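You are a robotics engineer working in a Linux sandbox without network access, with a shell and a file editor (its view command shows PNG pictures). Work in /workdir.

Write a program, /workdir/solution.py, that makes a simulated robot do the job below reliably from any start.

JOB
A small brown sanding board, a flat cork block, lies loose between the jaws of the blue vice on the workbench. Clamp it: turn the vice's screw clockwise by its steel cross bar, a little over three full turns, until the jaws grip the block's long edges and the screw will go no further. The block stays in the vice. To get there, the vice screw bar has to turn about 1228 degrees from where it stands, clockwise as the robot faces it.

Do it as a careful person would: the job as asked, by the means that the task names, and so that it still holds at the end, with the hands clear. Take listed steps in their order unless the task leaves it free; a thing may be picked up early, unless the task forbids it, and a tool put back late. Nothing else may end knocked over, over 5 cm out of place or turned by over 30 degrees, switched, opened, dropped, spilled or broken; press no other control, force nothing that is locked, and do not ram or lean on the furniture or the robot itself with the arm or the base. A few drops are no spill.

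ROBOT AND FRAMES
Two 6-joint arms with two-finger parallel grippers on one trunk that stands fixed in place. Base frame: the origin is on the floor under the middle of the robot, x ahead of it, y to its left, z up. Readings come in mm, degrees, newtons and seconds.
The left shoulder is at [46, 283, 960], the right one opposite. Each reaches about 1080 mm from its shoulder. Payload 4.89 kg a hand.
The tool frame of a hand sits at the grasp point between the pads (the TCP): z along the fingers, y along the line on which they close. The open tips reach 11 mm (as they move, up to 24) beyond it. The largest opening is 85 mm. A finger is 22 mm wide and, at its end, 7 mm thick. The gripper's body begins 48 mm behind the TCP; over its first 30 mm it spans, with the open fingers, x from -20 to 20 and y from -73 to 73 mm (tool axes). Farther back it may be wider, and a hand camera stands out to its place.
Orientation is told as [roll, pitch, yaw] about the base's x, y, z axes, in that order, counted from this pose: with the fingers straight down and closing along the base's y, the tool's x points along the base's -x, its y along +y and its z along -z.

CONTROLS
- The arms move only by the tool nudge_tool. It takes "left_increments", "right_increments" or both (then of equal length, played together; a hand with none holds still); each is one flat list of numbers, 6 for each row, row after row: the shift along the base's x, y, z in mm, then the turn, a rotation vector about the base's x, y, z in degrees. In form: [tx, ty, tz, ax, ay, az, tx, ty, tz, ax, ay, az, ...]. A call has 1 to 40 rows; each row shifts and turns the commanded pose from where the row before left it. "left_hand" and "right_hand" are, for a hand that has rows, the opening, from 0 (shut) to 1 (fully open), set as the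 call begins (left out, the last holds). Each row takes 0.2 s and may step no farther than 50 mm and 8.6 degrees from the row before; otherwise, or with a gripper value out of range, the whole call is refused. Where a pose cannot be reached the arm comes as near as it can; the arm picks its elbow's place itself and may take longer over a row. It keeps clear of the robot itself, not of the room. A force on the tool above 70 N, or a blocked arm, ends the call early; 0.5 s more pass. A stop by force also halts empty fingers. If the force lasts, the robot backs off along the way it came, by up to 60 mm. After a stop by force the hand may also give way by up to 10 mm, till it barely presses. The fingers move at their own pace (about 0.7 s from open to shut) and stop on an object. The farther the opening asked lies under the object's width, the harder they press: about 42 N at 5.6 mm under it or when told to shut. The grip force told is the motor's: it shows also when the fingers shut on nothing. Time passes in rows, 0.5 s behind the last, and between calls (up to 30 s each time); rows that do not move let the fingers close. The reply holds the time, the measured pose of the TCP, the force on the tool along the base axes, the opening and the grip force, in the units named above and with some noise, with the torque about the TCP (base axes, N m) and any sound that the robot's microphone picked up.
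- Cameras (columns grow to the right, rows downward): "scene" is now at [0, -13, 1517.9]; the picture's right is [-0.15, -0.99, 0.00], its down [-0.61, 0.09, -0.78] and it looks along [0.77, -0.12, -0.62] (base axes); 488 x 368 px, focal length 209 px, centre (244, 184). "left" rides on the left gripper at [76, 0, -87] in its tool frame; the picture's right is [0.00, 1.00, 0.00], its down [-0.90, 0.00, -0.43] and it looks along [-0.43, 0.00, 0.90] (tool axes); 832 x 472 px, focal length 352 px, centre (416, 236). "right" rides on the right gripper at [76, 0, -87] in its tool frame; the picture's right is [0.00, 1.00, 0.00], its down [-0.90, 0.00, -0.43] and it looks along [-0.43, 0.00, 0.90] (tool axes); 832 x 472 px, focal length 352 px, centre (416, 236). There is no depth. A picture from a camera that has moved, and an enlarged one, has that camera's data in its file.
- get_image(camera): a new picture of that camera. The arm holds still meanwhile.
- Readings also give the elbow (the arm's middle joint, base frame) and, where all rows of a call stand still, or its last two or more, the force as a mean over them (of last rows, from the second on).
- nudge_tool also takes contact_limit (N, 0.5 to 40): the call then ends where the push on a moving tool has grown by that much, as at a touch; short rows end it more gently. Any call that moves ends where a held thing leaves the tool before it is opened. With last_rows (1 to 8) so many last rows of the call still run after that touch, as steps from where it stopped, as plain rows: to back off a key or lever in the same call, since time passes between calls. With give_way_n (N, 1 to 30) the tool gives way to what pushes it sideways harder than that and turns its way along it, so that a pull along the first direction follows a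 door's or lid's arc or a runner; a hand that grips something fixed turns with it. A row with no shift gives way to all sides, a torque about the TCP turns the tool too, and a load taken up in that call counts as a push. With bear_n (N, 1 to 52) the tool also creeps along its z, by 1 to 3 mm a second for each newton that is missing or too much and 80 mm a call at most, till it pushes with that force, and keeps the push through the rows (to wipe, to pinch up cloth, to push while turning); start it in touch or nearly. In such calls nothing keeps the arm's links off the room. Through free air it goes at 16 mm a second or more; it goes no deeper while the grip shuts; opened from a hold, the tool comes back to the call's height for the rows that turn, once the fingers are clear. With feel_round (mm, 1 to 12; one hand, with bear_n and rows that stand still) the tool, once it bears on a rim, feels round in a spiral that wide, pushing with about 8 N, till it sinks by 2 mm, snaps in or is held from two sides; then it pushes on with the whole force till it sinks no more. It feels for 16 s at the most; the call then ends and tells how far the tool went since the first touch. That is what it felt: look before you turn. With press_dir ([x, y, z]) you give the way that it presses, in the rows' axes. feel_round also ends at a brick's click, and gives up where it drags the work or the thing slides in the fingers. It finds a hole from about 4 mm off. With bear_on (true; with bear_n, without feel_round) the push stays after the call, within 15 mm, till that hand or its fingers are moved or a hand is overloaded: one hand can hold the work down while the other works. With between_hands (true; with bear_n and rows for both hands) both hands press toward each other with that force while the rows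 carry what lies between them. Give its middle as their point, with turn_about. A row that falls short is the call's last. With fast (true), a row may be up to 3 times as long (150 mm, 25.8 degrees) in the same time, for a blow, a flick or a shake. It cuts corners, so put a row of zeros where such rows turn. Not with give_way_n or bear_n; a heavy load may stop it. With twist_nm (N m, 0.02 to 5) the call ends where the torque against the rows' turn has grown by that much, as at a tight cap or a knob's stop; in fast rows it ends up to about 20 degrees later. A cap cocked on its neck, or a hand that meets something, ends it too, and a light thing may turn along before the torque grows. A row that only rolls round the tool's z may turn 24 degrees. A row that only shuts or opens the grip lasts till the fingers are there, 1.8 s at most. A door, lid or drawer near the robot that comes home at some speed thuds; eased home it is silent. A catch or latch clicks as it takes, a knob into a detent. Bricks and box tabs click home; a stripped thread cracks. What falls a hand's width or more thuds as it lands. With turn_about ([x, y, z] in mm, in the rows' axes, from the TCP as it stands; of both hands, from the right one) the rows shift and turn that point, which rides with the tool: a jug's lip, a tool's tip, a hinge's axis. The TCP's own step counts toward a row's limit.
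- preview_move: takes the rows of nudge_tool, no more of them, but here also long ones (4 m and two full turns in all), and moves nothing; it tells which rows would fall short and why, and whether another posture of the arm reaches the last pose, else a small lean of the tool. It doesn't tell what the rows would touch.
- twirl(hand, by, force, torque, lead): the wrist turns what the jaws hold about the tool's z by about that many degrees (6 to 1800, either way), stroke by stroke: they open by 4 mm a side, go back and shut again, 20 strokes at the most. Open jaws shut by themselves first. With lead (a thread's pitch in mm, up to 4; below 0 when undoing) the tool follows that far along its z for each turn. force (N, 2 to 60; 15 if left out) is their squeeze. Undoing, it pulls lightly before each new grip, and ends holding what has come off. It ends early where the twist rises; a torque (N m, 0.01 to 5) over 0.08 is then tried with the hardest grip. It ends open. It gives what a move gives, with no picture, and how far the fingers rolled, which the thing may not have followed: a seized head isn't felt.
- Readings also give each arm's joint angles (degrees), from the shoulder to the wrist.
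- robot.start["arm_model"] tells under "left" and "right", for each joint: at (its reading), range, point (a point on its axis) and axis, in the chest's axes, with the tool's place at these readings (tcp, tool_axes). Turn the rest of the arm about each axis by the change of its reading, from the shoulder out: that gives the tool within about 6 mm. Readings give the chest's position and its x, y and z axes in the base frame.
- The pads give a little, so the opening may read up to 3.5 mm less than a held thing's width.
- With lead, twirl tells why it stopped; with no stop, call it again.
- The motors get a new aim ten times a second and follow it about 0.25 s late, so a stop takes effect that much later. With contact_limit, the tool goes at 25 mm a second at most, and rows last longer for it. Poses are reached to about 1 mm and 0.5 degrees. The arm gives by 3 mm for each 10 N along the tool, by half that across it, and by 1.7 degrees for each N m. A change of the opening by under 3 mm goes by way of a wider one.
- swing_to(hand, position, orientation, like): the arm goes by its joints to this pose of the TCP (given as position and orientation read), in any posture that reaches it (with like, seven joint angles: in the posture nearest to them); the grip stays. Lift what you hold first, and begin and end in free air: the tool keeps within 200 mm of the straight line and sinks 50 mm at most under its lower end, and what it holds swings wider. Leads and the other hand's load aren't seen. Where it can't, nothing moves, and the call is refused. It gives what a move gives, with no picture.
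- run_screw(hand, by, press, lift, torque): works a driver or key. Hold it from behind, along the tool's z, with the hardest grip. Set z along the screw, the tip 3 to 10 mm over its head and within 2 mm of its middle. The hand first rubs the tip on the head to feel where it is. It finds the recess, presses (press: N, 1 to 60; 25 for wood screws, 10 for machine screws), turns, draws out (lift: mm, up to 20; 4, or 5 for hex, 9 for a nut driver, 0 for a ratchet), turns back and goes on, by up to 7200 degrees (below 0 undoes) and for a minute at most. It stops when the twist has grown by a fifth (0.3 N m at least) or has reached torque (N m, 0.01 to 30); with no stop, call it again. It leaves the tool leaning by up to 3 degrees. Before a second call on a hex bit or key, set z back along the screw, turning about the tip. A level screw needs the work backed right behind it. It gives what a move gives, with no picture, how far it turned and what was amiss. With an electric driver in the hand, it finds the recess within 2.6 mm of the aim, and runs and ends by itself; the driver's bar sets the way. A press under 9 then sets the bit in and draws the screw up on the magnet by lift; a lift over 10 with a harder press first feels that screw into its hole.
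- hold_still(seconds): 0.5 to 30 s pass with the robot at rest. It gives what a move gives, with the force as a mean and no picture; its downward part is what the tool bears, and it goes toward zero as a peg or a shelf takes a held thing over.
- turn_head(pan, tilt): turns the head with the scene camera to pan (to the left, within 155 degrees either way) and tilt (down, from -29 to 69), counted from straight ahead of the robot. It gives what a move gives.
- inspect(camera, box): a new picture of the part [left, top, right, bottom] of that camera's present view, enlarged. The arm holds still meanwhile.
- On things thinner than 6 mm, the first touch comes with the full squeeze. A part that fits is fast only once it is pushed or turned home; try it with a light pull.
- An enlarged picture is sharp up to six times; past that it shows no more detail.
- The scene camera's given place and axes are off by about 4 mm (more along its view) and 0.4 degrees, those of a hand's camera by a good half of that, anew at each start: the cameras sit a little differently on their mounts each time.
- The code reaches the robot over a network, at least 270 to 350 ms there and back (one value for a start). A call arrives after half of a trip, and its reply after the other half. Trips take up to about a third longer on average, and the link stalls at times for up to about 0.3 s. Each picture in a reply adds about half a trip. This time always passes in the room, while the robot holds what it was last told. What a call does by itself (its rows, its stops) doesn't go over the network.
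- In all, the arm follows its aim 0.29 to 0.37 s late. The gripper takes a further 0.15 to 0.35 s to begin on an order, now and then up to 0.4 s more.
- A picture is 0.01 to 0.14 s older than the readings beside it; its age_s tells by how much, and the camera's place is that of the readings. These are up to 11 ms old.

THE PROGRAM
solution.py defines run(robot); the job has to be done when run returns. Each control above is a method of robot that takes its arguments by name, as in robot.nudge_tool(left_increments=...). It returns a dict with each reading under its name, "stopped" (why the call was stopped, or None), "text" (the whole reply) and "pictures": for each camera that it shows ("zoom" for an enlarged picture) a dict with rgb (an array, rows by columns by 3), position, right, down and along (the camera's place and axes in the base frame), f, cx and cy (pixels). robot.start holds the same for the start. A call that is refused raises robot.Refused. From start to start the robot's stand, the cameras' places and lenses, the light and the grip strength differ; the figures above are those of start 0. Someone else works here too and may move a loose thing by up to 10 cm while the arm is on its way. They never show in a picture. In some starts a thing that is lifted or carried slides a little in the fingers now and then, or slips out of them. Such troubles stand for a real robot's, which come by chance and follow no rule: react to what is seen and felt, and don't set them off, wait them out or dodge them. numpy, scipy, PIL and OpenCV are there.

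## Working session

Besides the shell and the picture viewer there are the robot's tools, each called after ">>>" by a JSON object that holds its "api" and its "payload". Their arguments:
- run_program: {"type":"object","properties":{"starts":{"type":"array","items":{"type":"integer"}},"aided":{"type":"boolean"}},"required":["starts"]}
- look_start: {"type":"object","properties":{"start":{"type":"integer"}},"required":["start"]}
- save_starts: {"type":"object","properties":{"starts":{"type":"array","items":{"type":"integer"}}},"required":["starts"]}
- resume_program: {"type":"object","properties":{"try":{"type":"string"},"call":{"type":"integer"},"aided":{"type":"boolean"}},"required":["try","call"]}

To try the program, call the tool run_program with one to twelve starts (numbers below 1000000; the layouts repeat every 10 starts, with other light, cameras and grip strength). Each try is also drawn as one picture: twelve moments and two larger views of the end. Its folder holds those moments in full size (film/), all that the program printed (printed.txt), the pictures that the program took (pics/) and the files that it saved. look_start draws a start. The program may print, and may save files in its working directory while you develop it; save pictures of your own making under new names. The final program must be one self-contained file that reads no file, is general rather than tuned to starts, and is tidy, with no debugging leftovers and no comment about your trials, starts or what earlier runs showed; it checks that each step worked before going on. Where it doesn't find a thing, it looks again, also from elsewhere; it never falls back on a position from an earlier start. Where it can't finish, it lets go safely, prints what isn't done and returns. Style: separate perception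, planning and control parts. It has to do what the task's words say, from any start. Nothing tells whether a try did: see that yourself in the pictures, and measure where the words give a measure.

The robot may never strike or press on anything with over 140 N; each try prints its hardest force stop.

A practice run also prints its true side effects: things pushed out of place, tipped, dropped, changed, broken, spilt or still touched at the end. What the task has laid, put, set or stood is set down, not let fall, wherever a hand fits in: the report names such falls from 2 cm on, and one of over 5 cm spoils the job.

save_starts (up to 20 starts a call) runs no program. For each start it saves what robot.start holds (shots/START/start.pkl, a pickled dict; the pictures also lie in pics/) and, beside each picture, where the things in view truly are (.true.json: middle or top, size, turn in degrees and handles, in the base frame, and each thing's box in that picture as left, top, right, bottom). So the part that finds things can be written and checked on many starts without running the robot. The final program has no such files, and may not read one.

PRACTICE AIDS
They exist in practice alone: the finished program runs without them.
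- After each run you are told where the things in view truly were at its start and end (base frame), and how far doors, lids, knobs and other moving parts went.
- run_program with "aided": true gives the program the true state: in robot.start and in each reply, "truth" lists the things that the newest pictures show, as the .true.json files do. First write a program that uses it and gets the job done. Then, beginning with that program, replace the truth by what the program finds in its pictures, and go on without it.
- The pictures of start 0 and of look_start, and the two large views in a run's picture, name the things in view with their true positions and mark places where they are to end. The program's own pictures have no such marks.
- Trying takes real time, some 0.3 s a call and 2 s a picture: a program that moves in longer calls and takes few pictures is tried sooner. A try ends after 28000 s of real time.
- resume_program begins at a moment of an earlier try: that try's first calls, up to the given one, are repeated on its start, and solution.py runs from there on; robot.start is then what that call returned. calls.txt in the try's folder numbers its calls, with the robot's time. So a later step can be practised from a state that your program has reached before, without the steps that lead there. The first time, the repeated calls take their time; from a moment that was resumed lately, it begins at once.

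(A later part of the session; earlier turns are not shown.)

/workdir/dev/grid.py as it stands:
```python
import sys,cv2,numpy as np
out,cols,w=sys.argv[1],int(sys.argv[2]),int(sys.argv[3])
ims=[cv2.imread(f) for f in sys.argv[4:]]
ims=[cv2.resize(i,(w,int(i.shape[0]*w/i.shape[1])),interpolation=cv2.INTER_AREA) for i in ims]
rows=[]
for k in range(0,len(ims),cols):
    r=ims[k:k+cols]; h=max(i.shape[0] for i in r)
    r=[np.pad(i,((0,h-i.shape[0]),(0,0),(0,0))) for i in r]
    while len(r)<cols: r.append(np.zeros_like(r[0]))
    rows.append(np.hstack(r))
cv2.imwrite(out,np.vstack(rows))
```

>>> {"api": "run_program", "payload": {"starts": [4810,5921,6032,7143,8254,9365,10476,21587,32698,43709,654321,987652], "aided": false}}

```text
start 4810: the program ran to its end; ended at 253 s after 73 calls; force stops 0; side effects: none; picture: runs/017_start4810/film.png
truly, at the start (base frame, mm): vice screw bar middle [540.0, -88.0, 926.0], turned to 3828.0 degrees (shut 0.0, open 200.0); sanding block middle [614.0, -162.0, 957.0], turned 45.0 degrees; vice jaw middle [593.0, -141.0, 950.0], slid to 63.8 (shut 0.0, open 80.0); black chopstick middle [529.0, -430.0, 883.0], turned -133.0 degrees; black chopstick middle [544.0, -446.0, 883.0], turned -134.0 degrees; red chopstick middle [578.0, -480.0, 883.0], turned -137.0 degrees; red chopstick middle [594.0, -495.0, 883.0], turned -138.0 degrees
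truly, at the end (base frame, mm): vice screw bar middle [555.0, -102.0, 926.0], turned to 2609.5 degrees (shut 0.0, open 200.0); sanding block middle [622.0, -170.0, 957.0], turned 45.0 degrees; vice jaw middle [607.0, -155.0, 950.0], slid to 43.5 (shut 0.0, open 80.0); black chopstick middle [529.0, -430.0, 883.0], turned -133.0 degrees; black chopstick middle [544.0, -446.0, 883.0], turned -134.0 degrees; red chopstick middle [578.0, -480.0, 883.0], turned -137.0 degrees; red chopstick middle [594.0, -495.0, 883.0], turned -138.0 degrees
truly, parts that move: vice screw bar turns from 0 (shut) to 200 (open) degrees: 3828 at the start, 2609.5 to 3828 on the way, 2609.5 at the end; vice jaw slides from 0 (shut) to 80 (open) mm: 63.8 at the start, 43.5 to 63.8 on the way, 43.5 at the end
Done: the screw came tight after 1219 degrees, and the jaws, 62 mm apart, hold the block.

start 5921: the program ran to its end; ended at 244 s after 71 calls; force stops 0; side effects: none; picture: runs/017_start5921/film.png
truly, at the start (base frame, mm): vice screw bar middle [540.0, -17.0, 926.0], turned to 3828.0 degrees (shut 0.0, open 200.0); sanding block middle [614.0, -91.0, 957.0], turned 45.0 degrees; vice jaw middle [593.0, -70.0, 950.0], slid to 63.8 (shut 0.0, open 80.0); black chopstick middle [529.0, -359.0, 883.0], turned -133.0 degrees; black chopstick middle [544.0, -375.0, 883.0], turned -134.0 degrees; red chopstick middle [578.0, -409.0, 883.0], turned -137.0 degrees; red chopstick middle [594.0, -424.0, 883.0], turned -138.0 degrees; wooden crate middle [827.0, -516.0, 985.0], turned -135.0 degrees
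truly, at the end (base frame, mm): vice screw bar middle [555.0, -31.0, 926.0], turned to 2609.6 degrees (shut 0.0, open 200.0); sanding block middle [622.0, -99.0, 957.0], turned 45.0 degrees; vice jaw middle [607.0, -84.0, 950.0], slid to 43.5 (shut 0.0, open 80.0); black chopstick middle [529.0, -359.0, 883.0], turned -133.0 degrees; black chopstick middle [544.0, -375.0, 883.0], turned -134.0 degrees; red chopstick middle [578.0, -409.0, 883.0], turned -137.0 degrees; red chopstick middle [594.0, -424.0, 883.0], turned -138.0 degrees
truly, parts that move: vice screw bar turns from 0 (shut) to 200 (open) degrees: 3828 at the start, 2609.6 to 3828 on the way, 2609.6 at the end; vice jaw slides from 0 (shut) to 80 (open) mm: 63.8 at the start, 43.5 to 63.8 on the way, 43.5 at the end
Done: the screw came tight after 1220 degrees, and the jaws, 63 mm apart, hold the block.

start 6032: the program ran to its end; ended at 248 s after 74 calls; force stops 0; side effects: none; picture: runs/017_start6032/film.png
truly, at the start (base frame, mm): vice screw bar middle [505.0, -52.0, 926.0], turned to 3828.0 degrees (shut 0.0, open 200.0); sanding block middle [579.0, -127.0, 957.0], turned 45.0 degrees; vice jaw middle [558.0, -105.0, 950.0], slid to 63.8 (shut 0.0, open 80.0); black chopstick middle [493.0, -395.0, 883.0], turned -133.0 degrees; black chopstick middle [509.0, -410.0, 883.0], turned -134.0 degrees; red chopstick middle [543.0, -444.0, 883.0], turned -137.0 degrees; red chopstick middle [559.0, -460.0, 883.0], turned -138.0 degrees; wooden crate middle [792.0, -552.0, 985.0], turned -135.0 degrees; left finishing bench drawer middle [472.0, -537.0, 758.0], slid to 0.0 (shut 0.0, open 385.0)
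truly, at the end (base frame, mm): vice screw bar middle [519.0, -67.0, 926.0], turned to 2609.5 degrees (shut 0.0, open 200.0); sanding block middle [587.0, -135.0, 957.0], turned 45.0 degrees; vice jaw middle [572.0, -120.0, 950.0], slid to 43.5 (shut 0.0, open 80.0); black chopstick middle [493.0, -395.0, 883.0], turned -133.0 degrees; black chopstick middle [509.0, -410.0, 883.0], turned -134.0 degrees; red chopstick middle [543.0, -444.0, 883.0], turned -137.0 degrees; red chopstick middle [559.0, -460.0, 883.0], turned -138.0 degrees
truly, parts that move: vice screw bar turns from 0 (shut) to 200 (open) degrees: 3828 at the start, 2609.5 to 3828 on the way, 2609.5 at the end; vice jaw slides from 0 (shut) to 80 (open) mm: 63.8 at the start, 43.5 to 63.8 on the way, 43.5 at the end; left finishing bench drawer slides from 0 (shut) to 385 (open) mm: 0 at the start, 0 to 0 on the way, 0 at the end
Done: the screw came tight after 1220 degrees, and the jaws, 62 mm apart, hold the block.

start 7143: the program ran to its end; ended at 249 s after 70 calls; force stops 0; side effects: none; picture: runs/017_start7143/film.png
truly, at the start (base frame, mm): vice screw bar middle [540.0, -88.0, 926.0], turned to 3828.0 degrees (shut 0.0, open 200.0); sanding block middle [614.0, -162.0, 957.0], turned 45.0 degrees; vice jaw middle [593.0, -141.0, 950.0], slid to 63.8 (shut 0.0, open 80.0); black chopstick middle [529.0, -430.0, 883.0], turned -133.0 degrees; black chopstick middle [544.0, -446.0, 883.0], turned -134.0 degrees; red chopstick middle [578.0, -480.0, 883.0], turned -137.0 degrees; red chopstick middle [594.0, -495.0, 883.0], turned -138.0 degrees; wooden crate middle [827.0, -587.0, 985.0], turned -135.0 degrees
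truly, at the end (base frame, mm): vice screw bar middle [555.0, -102.0, 926.0], turned to 2609.6 degrees (shut 0.0, open 200.0); sanding block middle [622.0, -170.0, 957.0], turned 45.0 degrees; vice jaw middle [607.0, -155.0, 950.0], slid to 43.5 (shut 0.0, open 80.0); black chopstick middle [529.0, -430.0, 883.0], turned -133.0 degrees; black chopstick middle [544.0, -446.0, 883.0], turned -134.0 degrees; red chopstick middle [578.0, -480.0, 883.0], turned -137.0 degrees; red chopstick middle [594.0, -495.0, 883.0], turned -138.0 degrees
truly, parts that move: vice screw bar turns from 0 (shut) to 200 (open) degrees: 3828 at the start, 2609.6 to 3828 on the way, 2609.6 at the end; vice jaw slides from 0 (shut) to 80 (open) mm: 63.8 at the start, 43.5 to 63.8 on the way, 43.5 at the end
Done: the screw came tight after 1220 degrees, and the jaws, 62 mm apart, hold the block.

start 8254: the program ran to its end; ended at 241 s after 70 calls; force stops 0; side effects: none; picture: runs/017_start8254/film.png
truly, at the start (base frame, mm): vice screw bar middle [540.0, -17.0, 926.0], turned to 3828.0 degrees (shut 0.0, open 200.0); sanding block middle [614.0, -91.0, 957.0], turned 45.0 degrees; vice jaw middle [593.0, -70.0, 950.0], slid to 63.8 (shut 0.0, open 80.0); black chopstick middle [529.0, -359.0, 883.0], turned -133.0 degrees; black chopstick middle [544.0, -375.0, 883.0], turned -134.0 degrees; red chopstick middle [578.0, -409.0, 883.0], turned -137.0 degrees; red chopstick middle [594.0, -424.0, 883.0], turned -138.0 degrees
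truly, at the end (base frame, mm): vice screw bar middle [555.0, -31.0, 926.0], turned to 2609.6 degrees (shut 0.0, open 200.0); sanding block middle [622.0, -99.0, 957.0], turned 45.0 degrees; vice jaw middle [607.0, -84.0, 950.0], slid to 43.5 (shut 0.0, open 80.0); black chopstick middle [529.0, -359.0, 883.0], turned -133.0 degrees; black chopstick middle [544.0, -375.0, 883.0], turned -134.0 degrees; red chopstick middle [578.0, -409.0, 883.0], turned -137.0 degrees; red chopstick middle [594.0, -424.0, 883.0], turned -138.0 degrees
truly, parts that move: vice screw bar turns from 0 (shut) to 200 (open) degrees: 3828 at the start, 2609.6 to 3828 on the way, 2609.6 at the end; vice jaw slides from 0 (shut) to 80 (open) mm: 63.8 at the start, 43.5 to 63.8 on the way, 43.5 at the end
Done: the screw came tight after 1220 degrees, and the jaws, 62 mm apart, hold the block.

start 9365: the program ran to its end; ended at 243 s after 72 calls; force stops 0; side effects: none; picture: runs/017_start9365/film.png
truly, at the start (base frame, mm): vice screw bar middle [505.0, -52.0, 926.0], turned to 3828.0 degrees (shut 0.0, open 200.0); sanding block middle [579.0, -127.0, 957.0], turned 45.0 degrees; red chopstick middle [543.0, -444.0, 883.0], turned -137.0 degrees; black chopstick middle [509.0, -410.0, 883.0], turned -134.0 degrees; red chopstick middle [559.0, -460.0, 883.0], turned -138.0 degrees; black chopstick middle [493.0, -395.0, 883.0], turned -133.0 degrees; vice jaw middle [558.0, -105.0, 950.0], slid to 63.8 (shut 0.0, open 80.0); wooden crate middle [792.0, -552.0, 985.0], turned -135.0 degrees; left finishing bench drawer middle [472.0, -537.0, 758.0], slid to 0.0 (shut 0.0, open 385.0)
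truly, at the end (base frame, mm): vice screw bar middle [519.0, -67.0, 926.0], turned to 2609.4 degrees (shut 0.0, open 200.0); sanding block middle [587.0, -135.0, 957.0], turned 45.0 degrees; vice jaw middle [572.0, -120.0, 950.0], slid to 43.5 (shut 0.0, open 80.0); black chopstick middle [493.0, -395.0, 883.0], turned -133.0 degrees; black chopstick middle [509.0, -410.0, 883.0], turned -134.0 degrees; red chopstick middle [543.0, -444.0, 883.0], turned -137.0 degrees; red chopstick middle [559.0, -460.0, 883.0], turned -138.0 degrees
truly, parts that move: vice screw bar turns from 0 (shut) to 200 (open) degrees: 3828 at the start, 2609.4 to 3828 on the way, 2609.4 at the end; vice jaw slides from 0 (shut) to 80 (open) mm: 63.8 at the start, 43.5 to 63.8 on the way, 43.5 at the end; left finishing bench drawer slides from 0 (shut) to 385 (open) mm: 0 at the start, 0 to 0 on the way, 0 at the end
Done: the screw came tight after 1219 degrees, and the jaws, 62 mm apart, hold the block.

start 10476: the program ran to its end; ended at 252 s after 71 calls; force stops 0; side effects: none; picture: runs/017_start10476/film.png
truly, at the start (base frame, mm): vice screw bar middle [540.0, -88.0, 926.0], turned to 3828.0 degrees (shut 0.0, open 200.0); sanding block middle [614.0, -162.0, 957.0], turned 45.0 degrees; black chopstick middle [544.0, -446.0, 883.0], turned -134.0 degrees; black chopstick middle [529.0, -430.0, 883.0], turned -133.0 degrees; red chopstick middle [578.0, -480.0, 883.0], turned -137.0 degrees; red chopstick middle [594.0, -495.0, 883.0], turned -138.0 degrees; vice jaw middle [593.0, -141.0, 950.0], slid to 63.8 (shut 0.0, open 80.0); wooden crate middle [827.0, -587.0, 985.0], turned -135.0 degrees; left finishing bench drawer middle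 [507.0, -573.0, 758.0], slid to 0.0 (shut 0.0, open 385.0)
truly, at the end (base frame, mm): vice screw bar middle [555.0, -102.0, 926.0], turned to 2609.6 degrees (shut 0.0, open 200.0); sanding block middle [622.0, -170.0, 957.0], turned 45.0 degrees; vice jaw middle [607.0, -155.0, 950.0], slid to 43.5 (shut 0.0, open 80.0); black chopstick middle [529.0, -430.0, 883.0], turned -133.0 degrees; black chopstick middle [544.0, -446.0, 883.0], turned -134.0 degrees; red chopstick middle [578.0, -480.0, 883.0], turned -137.0 degrees; red chopstick middle [594.0, -495.0, 883.0], turned -138.0 degrees
truly, parts that move: vice screw bar turns from 0 (shut) to 200 (open) degrees: 3828 at the start, 2609.6 to 3828 on the way, 2609.6 at the end; vice jaw slides from 0 (shut) to 80 (open) mm: 63.8 at the start, 43.5 to 63.8 on the way, 43.5 at the end; left finishing bench drawer slides from 0 (shut) to 385 (open) mm: 0 at the start, 0 to 0 on the way, 0 at the end
Done: the screw came tight after 1219 degrees, and the jaws, 62 mm apart, hold the block.

start 21587: the program ran to its end; ended at 238 s after 70 calls; force stops 0; side effects: none; picture: runs/017_start21587/film.png
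truly, at the start (base frame, mm): vice screw bar middle [540.0, -17.0, 926.0], turned to 3828.0 degrees (shut 0.0, open 200.0); sanding block middle [614.0, -91.0, 957.0], turned 45.0 degrees; vice jaw middle [593.0, -70.0, 950.0], slid to 63.8 (shut 0.0, open 80.0); black chopstick middle [529.0, -359.0, 883.0], turned -133.0 degrees; black chopstick middle [544.0, -375.0, 883.0], turned -134.0 degrees; red chopstick middle [578.0, -409.0, 883.0], turned -137.0 degrees; red chopstick middle [594.0, -424.0, 883.0], turned -138.0 degrees
truly, at the end (base frame, mm): vice screw bar middle [555.0, -31.0, 926.0], turned to 2609.7 degrees (shut 0.0, open 200.0); sanding block middle [622.0, -99.0, 957.0], turned 45.0 degrees; vice jaw middle [607.0, -84.0, 950.0], slid to 43.5 (shut 0.0, open 80.0); black chopstick middle [529.0, -359.0, 883.0], turned -133.0 degrees; black chopstick middle [544.0, -375.0, 883.0], turned -134.0 degrees; red chopstick middle [578.0, -409.0, 883.0], turned -137.0 degrees; red chopstick middle [594.0, -424.0, 883.0], turned -138.0 degrees
truly, parts that move: vice screw bar turns from 0 (shut) to 200 (open) degrees: 3828 at the start, 2609.7 to 3828 on the way, 2609.7 at the end; vice jaw slides from 0 (shut) to 80 (open) mm: 63.8 at the start, 43.5 to 63.8 on the way, 43.5 at the end
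Done: the screw came tight after 1219 degrees, and the jaws, 62 mm apart, hold the block.

start 32698: the program ran to its end; ended at 251 s after 71 calls; force stops 0; side effects: none; picture: runs/017_start32698/film.png
truly, at the start (base frame, mm): vice screw bar middle [505.0, -52.0, 926.0], turned to 3828.0 degrees (shut 0.0, open 200.0); sanding block middle [579.0, -127.0, 957.0], turned 45.0 degrees; vice jaw middle [558.0, -105.0, 950.0], slid to 63.8 (shut 0.0, open 80.0); black chopstick middle [493.0, -395.0, 883.0], turned -133.0 degrees; black chopstick middle [509.0, -410.0, 883.0], turned -134.0 degrees; red chopstick middle [543.0, -444.0, 883.0], turned -137.0 degrees; red chopstick middle [559.0, -460.0, 883.0], turned -138.0 degrees; wooden crate middle [792.0, -552.0, 985.0], turned -135.0 degrees
truly, at the end (base frame, mm): vice screw bar middle [519.0, -67.0, 926.0], turned to 2609.6 degrees (shut 0.0, open 200.0); sanding block middle [587.0, -135.0, 957.0], turned 45.0 degrees; vice jaw middle [572.0, -120.0, 950.0], slid to 43.5 (shut 0.0, open 80.0); black chopstick middle [493.0, -395.0, 883.0], turned -133.0 degrees; black chopstick middle [509.0, -410.0, 883.0], turned -134.0 degrees; red chopstick middle [543.0, -444.0, 883.0], turned -137.0 degrees; red chopstick middle [559.0, -460.0, 883.0], turned -138.0 degrees
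truly, parts that move: vice screw bar turns from 0 (shut) to 200 (open) degrees: 3828 at the start, 2609.6 to 3828 on the way, 2609.6 at the end; vice jaw slides from 0 (shut) to 80 (open) mm: 63.8 at the start, 43.5 to 63.8 on the way, 43.5 at the end
Done: the screw came tight after 1220 degrees, and the jaws, 62 mm apart, hold the block.

start 43709: the program ran to its end; ended at 246 s after 69 calls; force stops 0; side effects: none; picture: runs/017_start43709/film.png
truly, at the start (base frame, mm): vice screw bar middle [540.0, -88.0, 926.0], turned to 3828.0 degrees (shut 0.0, open 200.0); sanding block middle [614.0, -162.0, 957.0], turned 45.0 degrees; vice jaw middle [593.0, -141.0, 950.0], slid to 63.8 (shut 0.0, open 80.0); black chopstick middle [529.0, -430.0, 883.0], turned -133.0 degrees; black chopstick middle [544.0, -446.0, 883.0], turned -134.0 degrees; red chopstick middle [578.0, -480.0, 883.0], turned -137.0 degrees; red chopstick middle [594.0, -495.0, 883.0], turned -138.0 degrees; wooden crate middle [827.0, -587.0, 985.0], turned -135.0 degrees; left finishing bench drawer middle [507.0, -573.0, 758.0], slid to 0.0 (shut 0.0, open 385.0)
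truly, at the end (base frame, mm): vice screw bar middle [555.0, -102.0, 926.0], turned to 2609.6 degrees (shut 0.0, open 200.0); sanding block middle [622.0, -170.0, 957.0], turned 45.0 degrees; vice jaw middle [607.0, -155.0, 950.0], slid to 43.5 (shut 0.0, open 80.0); black chopstick middle [529.0, -430.0, 883.0], turned -133.0 degrees; black chopstick middle [544.0, -446.0, 883.0], turned -134.0 degrees; red chopstick middle [578.0, -480.0, 883.0], turned -137.0 degrees; red chopstick middle [594.0, -495.0, 883.0], turned -138.0 degrees
truly, parts that move: vice screw bar turns from 0 (shut) to 200 (open) degrees: 3828 at the start, 2609.6 to 3828 on the way, 2609.6 at the end; vice jaw slides from 0 (shut) to 80 (open) mm: 63.8 at the start, 43.5 to 63.8 on the way, 43.5 at the end; left finishing bench drawer slides from 0 (shut) to 385 (open) mm: 0 at the start, 0 to 0 on the way, 0 at the end
Done: the screw came tight after 1219 degrees, and the jaws, 63 mm apart, hold the block.

start 654321: the program ran to its end; ended at 256 s after 71 calls; force stops 0; side effects: none; picture: runs/017_start654321/film.png
truly, at the start (base frame, mm): vice screw bar middle [540.0, -17.0, 926.0], turned to 3828.0 degrees (shut 0.0, open 200.0); sanding block middle [614.0, -91.0, 957.0], turned 45.0 degrees; vice jaw middle [593.0, -70.0, 950.0], slid to 63.8 (shut 0.0, open 80.0); black chopstick middle [529.0, -359.0, 883.0], turned -133.0 degrees; black chopstick middle [544.0, -375.0, 883.0], turned -134.0 degrees; red chopstick middle [578.0, -409.0, 883.0], turned -137.0 degrees; red chopstick middle [594.0, -424.0, 883.0], turned -138.0 degrees
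truly, at the end (base frame, mm): vice screw bar middle [555.0, -31.0, 926.0], turned to 2609.7 degrees (shut 0.0, open 200.0); sanding block middle [622.0, -99.0, 957.0], turned 45.0 degrees; vice jaw middle [607.0, -84.0, 950.0], slid to 43.5 (shut 0.0, open 80.0); black chopstick middle [529.0, -359.0, 883.0], turned -133.0 degrees; black chopstick middle [544.0, -375.0, 883.0], turned -134.0 degrees; red chopstick middle [578.0, -409.0, 883.0], turned -137.0 degrees; red chopstick middle [594.0, -424.0, 883.0], turned -138.0 degrees
truly, parts that move: vice screw bar turns from 0 (shut) to 200 (open) degrees: 3828 at the start, 2609.7 to 3828 on the way, 2609.7 at the end; vice jaw slides from 0 (shut) to 80 (open) mm: 63.8 at the start, 43.5 to 63.8 on the way, 43.5 at the end
Done: the screw came tight after 1218 degrees, and the jaws, 61 mm apart, hold the block.

start 987652: the program ran to its end; ended at 247 s after 71 calls; force stops 0; side effects: none; picture: runs/017_start987652/film.png
truly, at the start (base frame, mm): vice screw bar middle [505.0, -52.0, 926.0], turned to 3828.0 degrees (shut 0.0, open 200.0); sanding block middle [579.0, -127.0, 957.0], turned 45.0 degrees; vice jaw middle [558.0, -105.0, 950.0], slid to 63.8 (shut 0.0, open 80.0); black chopstick middle [493.0, -395.0, 883.0], turned -133.0 degrees; black chopstick middle [509.0, -410.0, 883.0], turned -134.0 degrees; red chopstick middle [543.0, -444.0, 883.0], turned -137.0 degrees; red chopstick middle [559.0, -460.0, 883.0], turned -138.0 degrees
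truly, at the end (base frame, mm): vice screw bar middle [519.0, -67.0, 926.0], turned to 2609.6 degrees (shut 0.0, open 200.0); sanding block middle [587.0, -135.0, 957.0], turned 45.0 degrees; vice jaw middle [572.0, -120.0, 950.0], slid to 43.5 (shut 0.0, open 80.0); black chopstick middle [493.0, -395.0, 883.0], turned -133.0 degrees; black chopstick middle [509.0, -410.0, 883.0], turned -134.0 degrees; red chopstick middle [543.0, -444.0, 883.0], turned -137.0 degrees; red chopstick middle [559.0, -460.0, 883.0], turned -138.0 degrees
truly, parts that move: vice screw bar turns from 0 (shut) to 200 (open) degrees: 3828 at the start, 2609.6 to 3828 on the way, 2609.6 at the end; vice jaw slides from 0 (shut) to 80 (open) mm: 63.8 at the start, 43.5 to 63.8 on the way, 43.5 at the end
Done: the screw came tight after 1219 degrees, and the jaws, 62 mm apart, hold the block.
```

```bash
cd /workdir && md5sum solution.py runs/017_start4810/solution.py && for d in runs/017_start*; do echo -n "$(ls $d/pics/*.png | wc -l) "; done; echo; python3 dev/grid.py dev/g.png 4 416 $(for d in runs/017_start*; do ls $d/pics/*_right.png | tail -1; done)
```

```text
c3513868c3474edf6f886c831a6e26e9  solution.py
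c3513868c3474edf6f886c831a6e26e9  runs/017_start4810/solution.py
10 10 10 10 10 10 10 10 10 10 10 10 
```

View /workdir/dev/g.png

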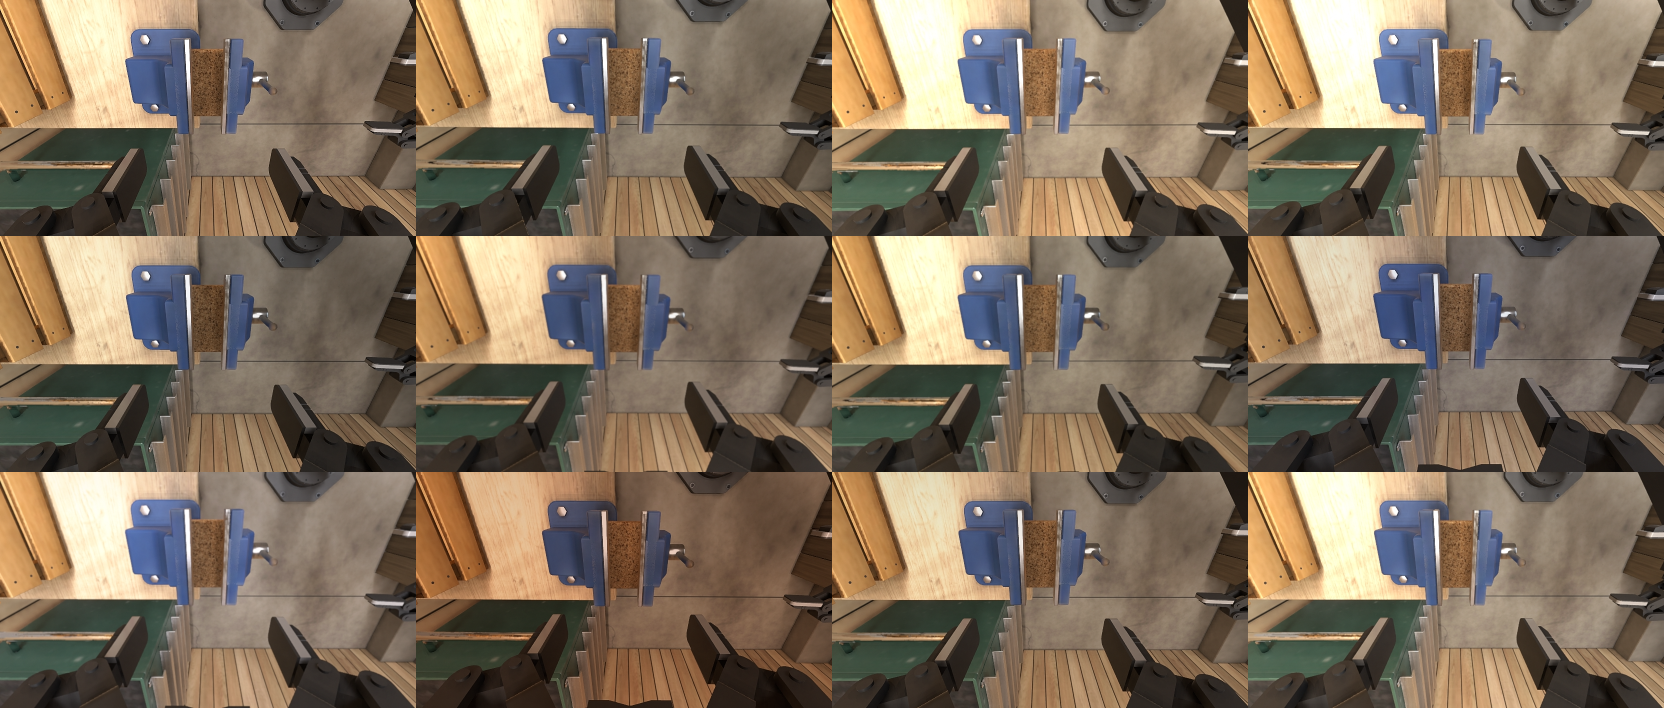

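View /workdir/runs/017_start987652/film.png

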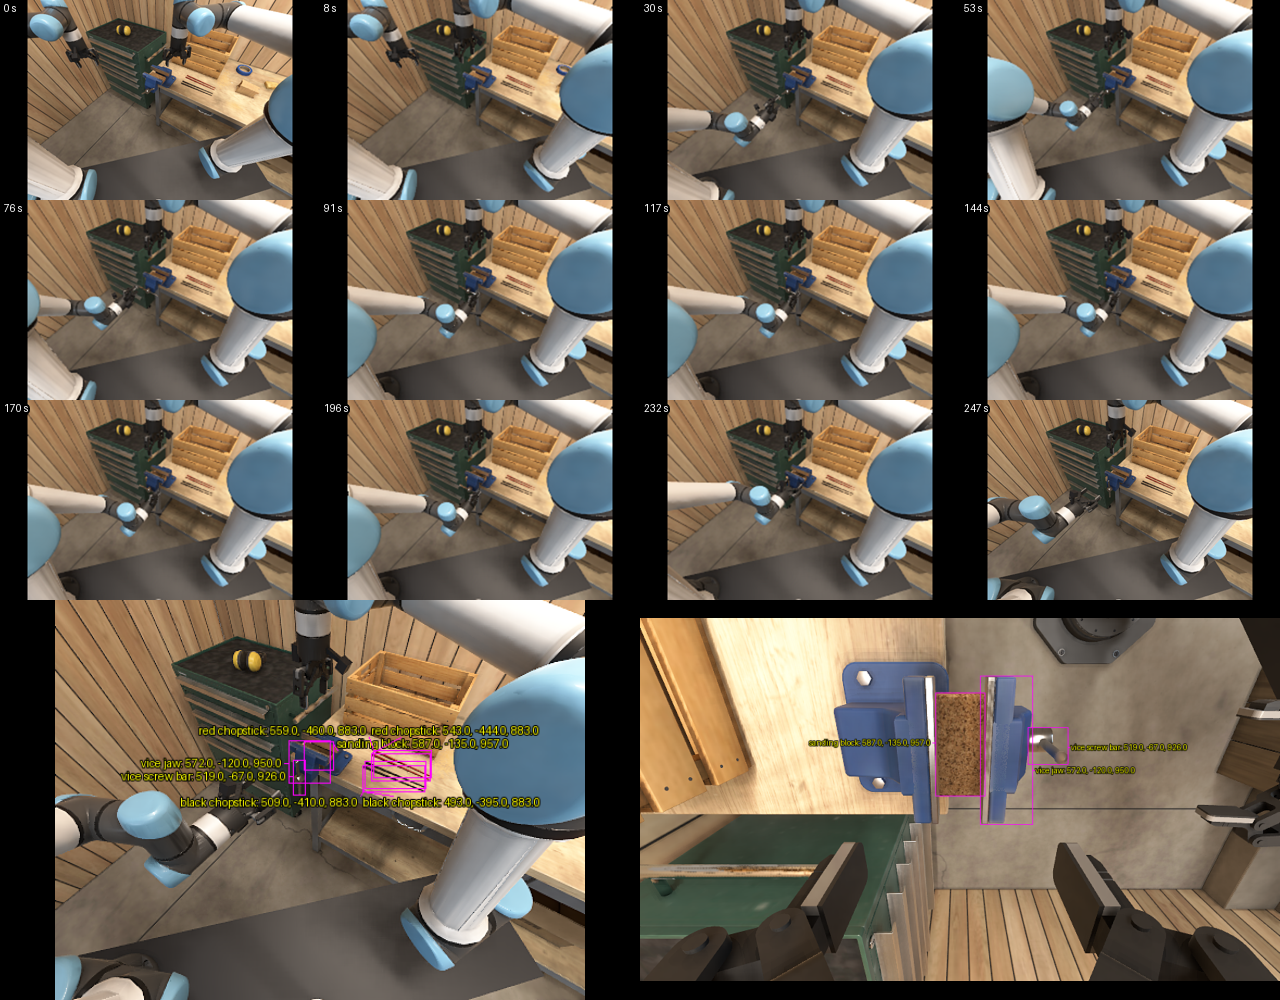

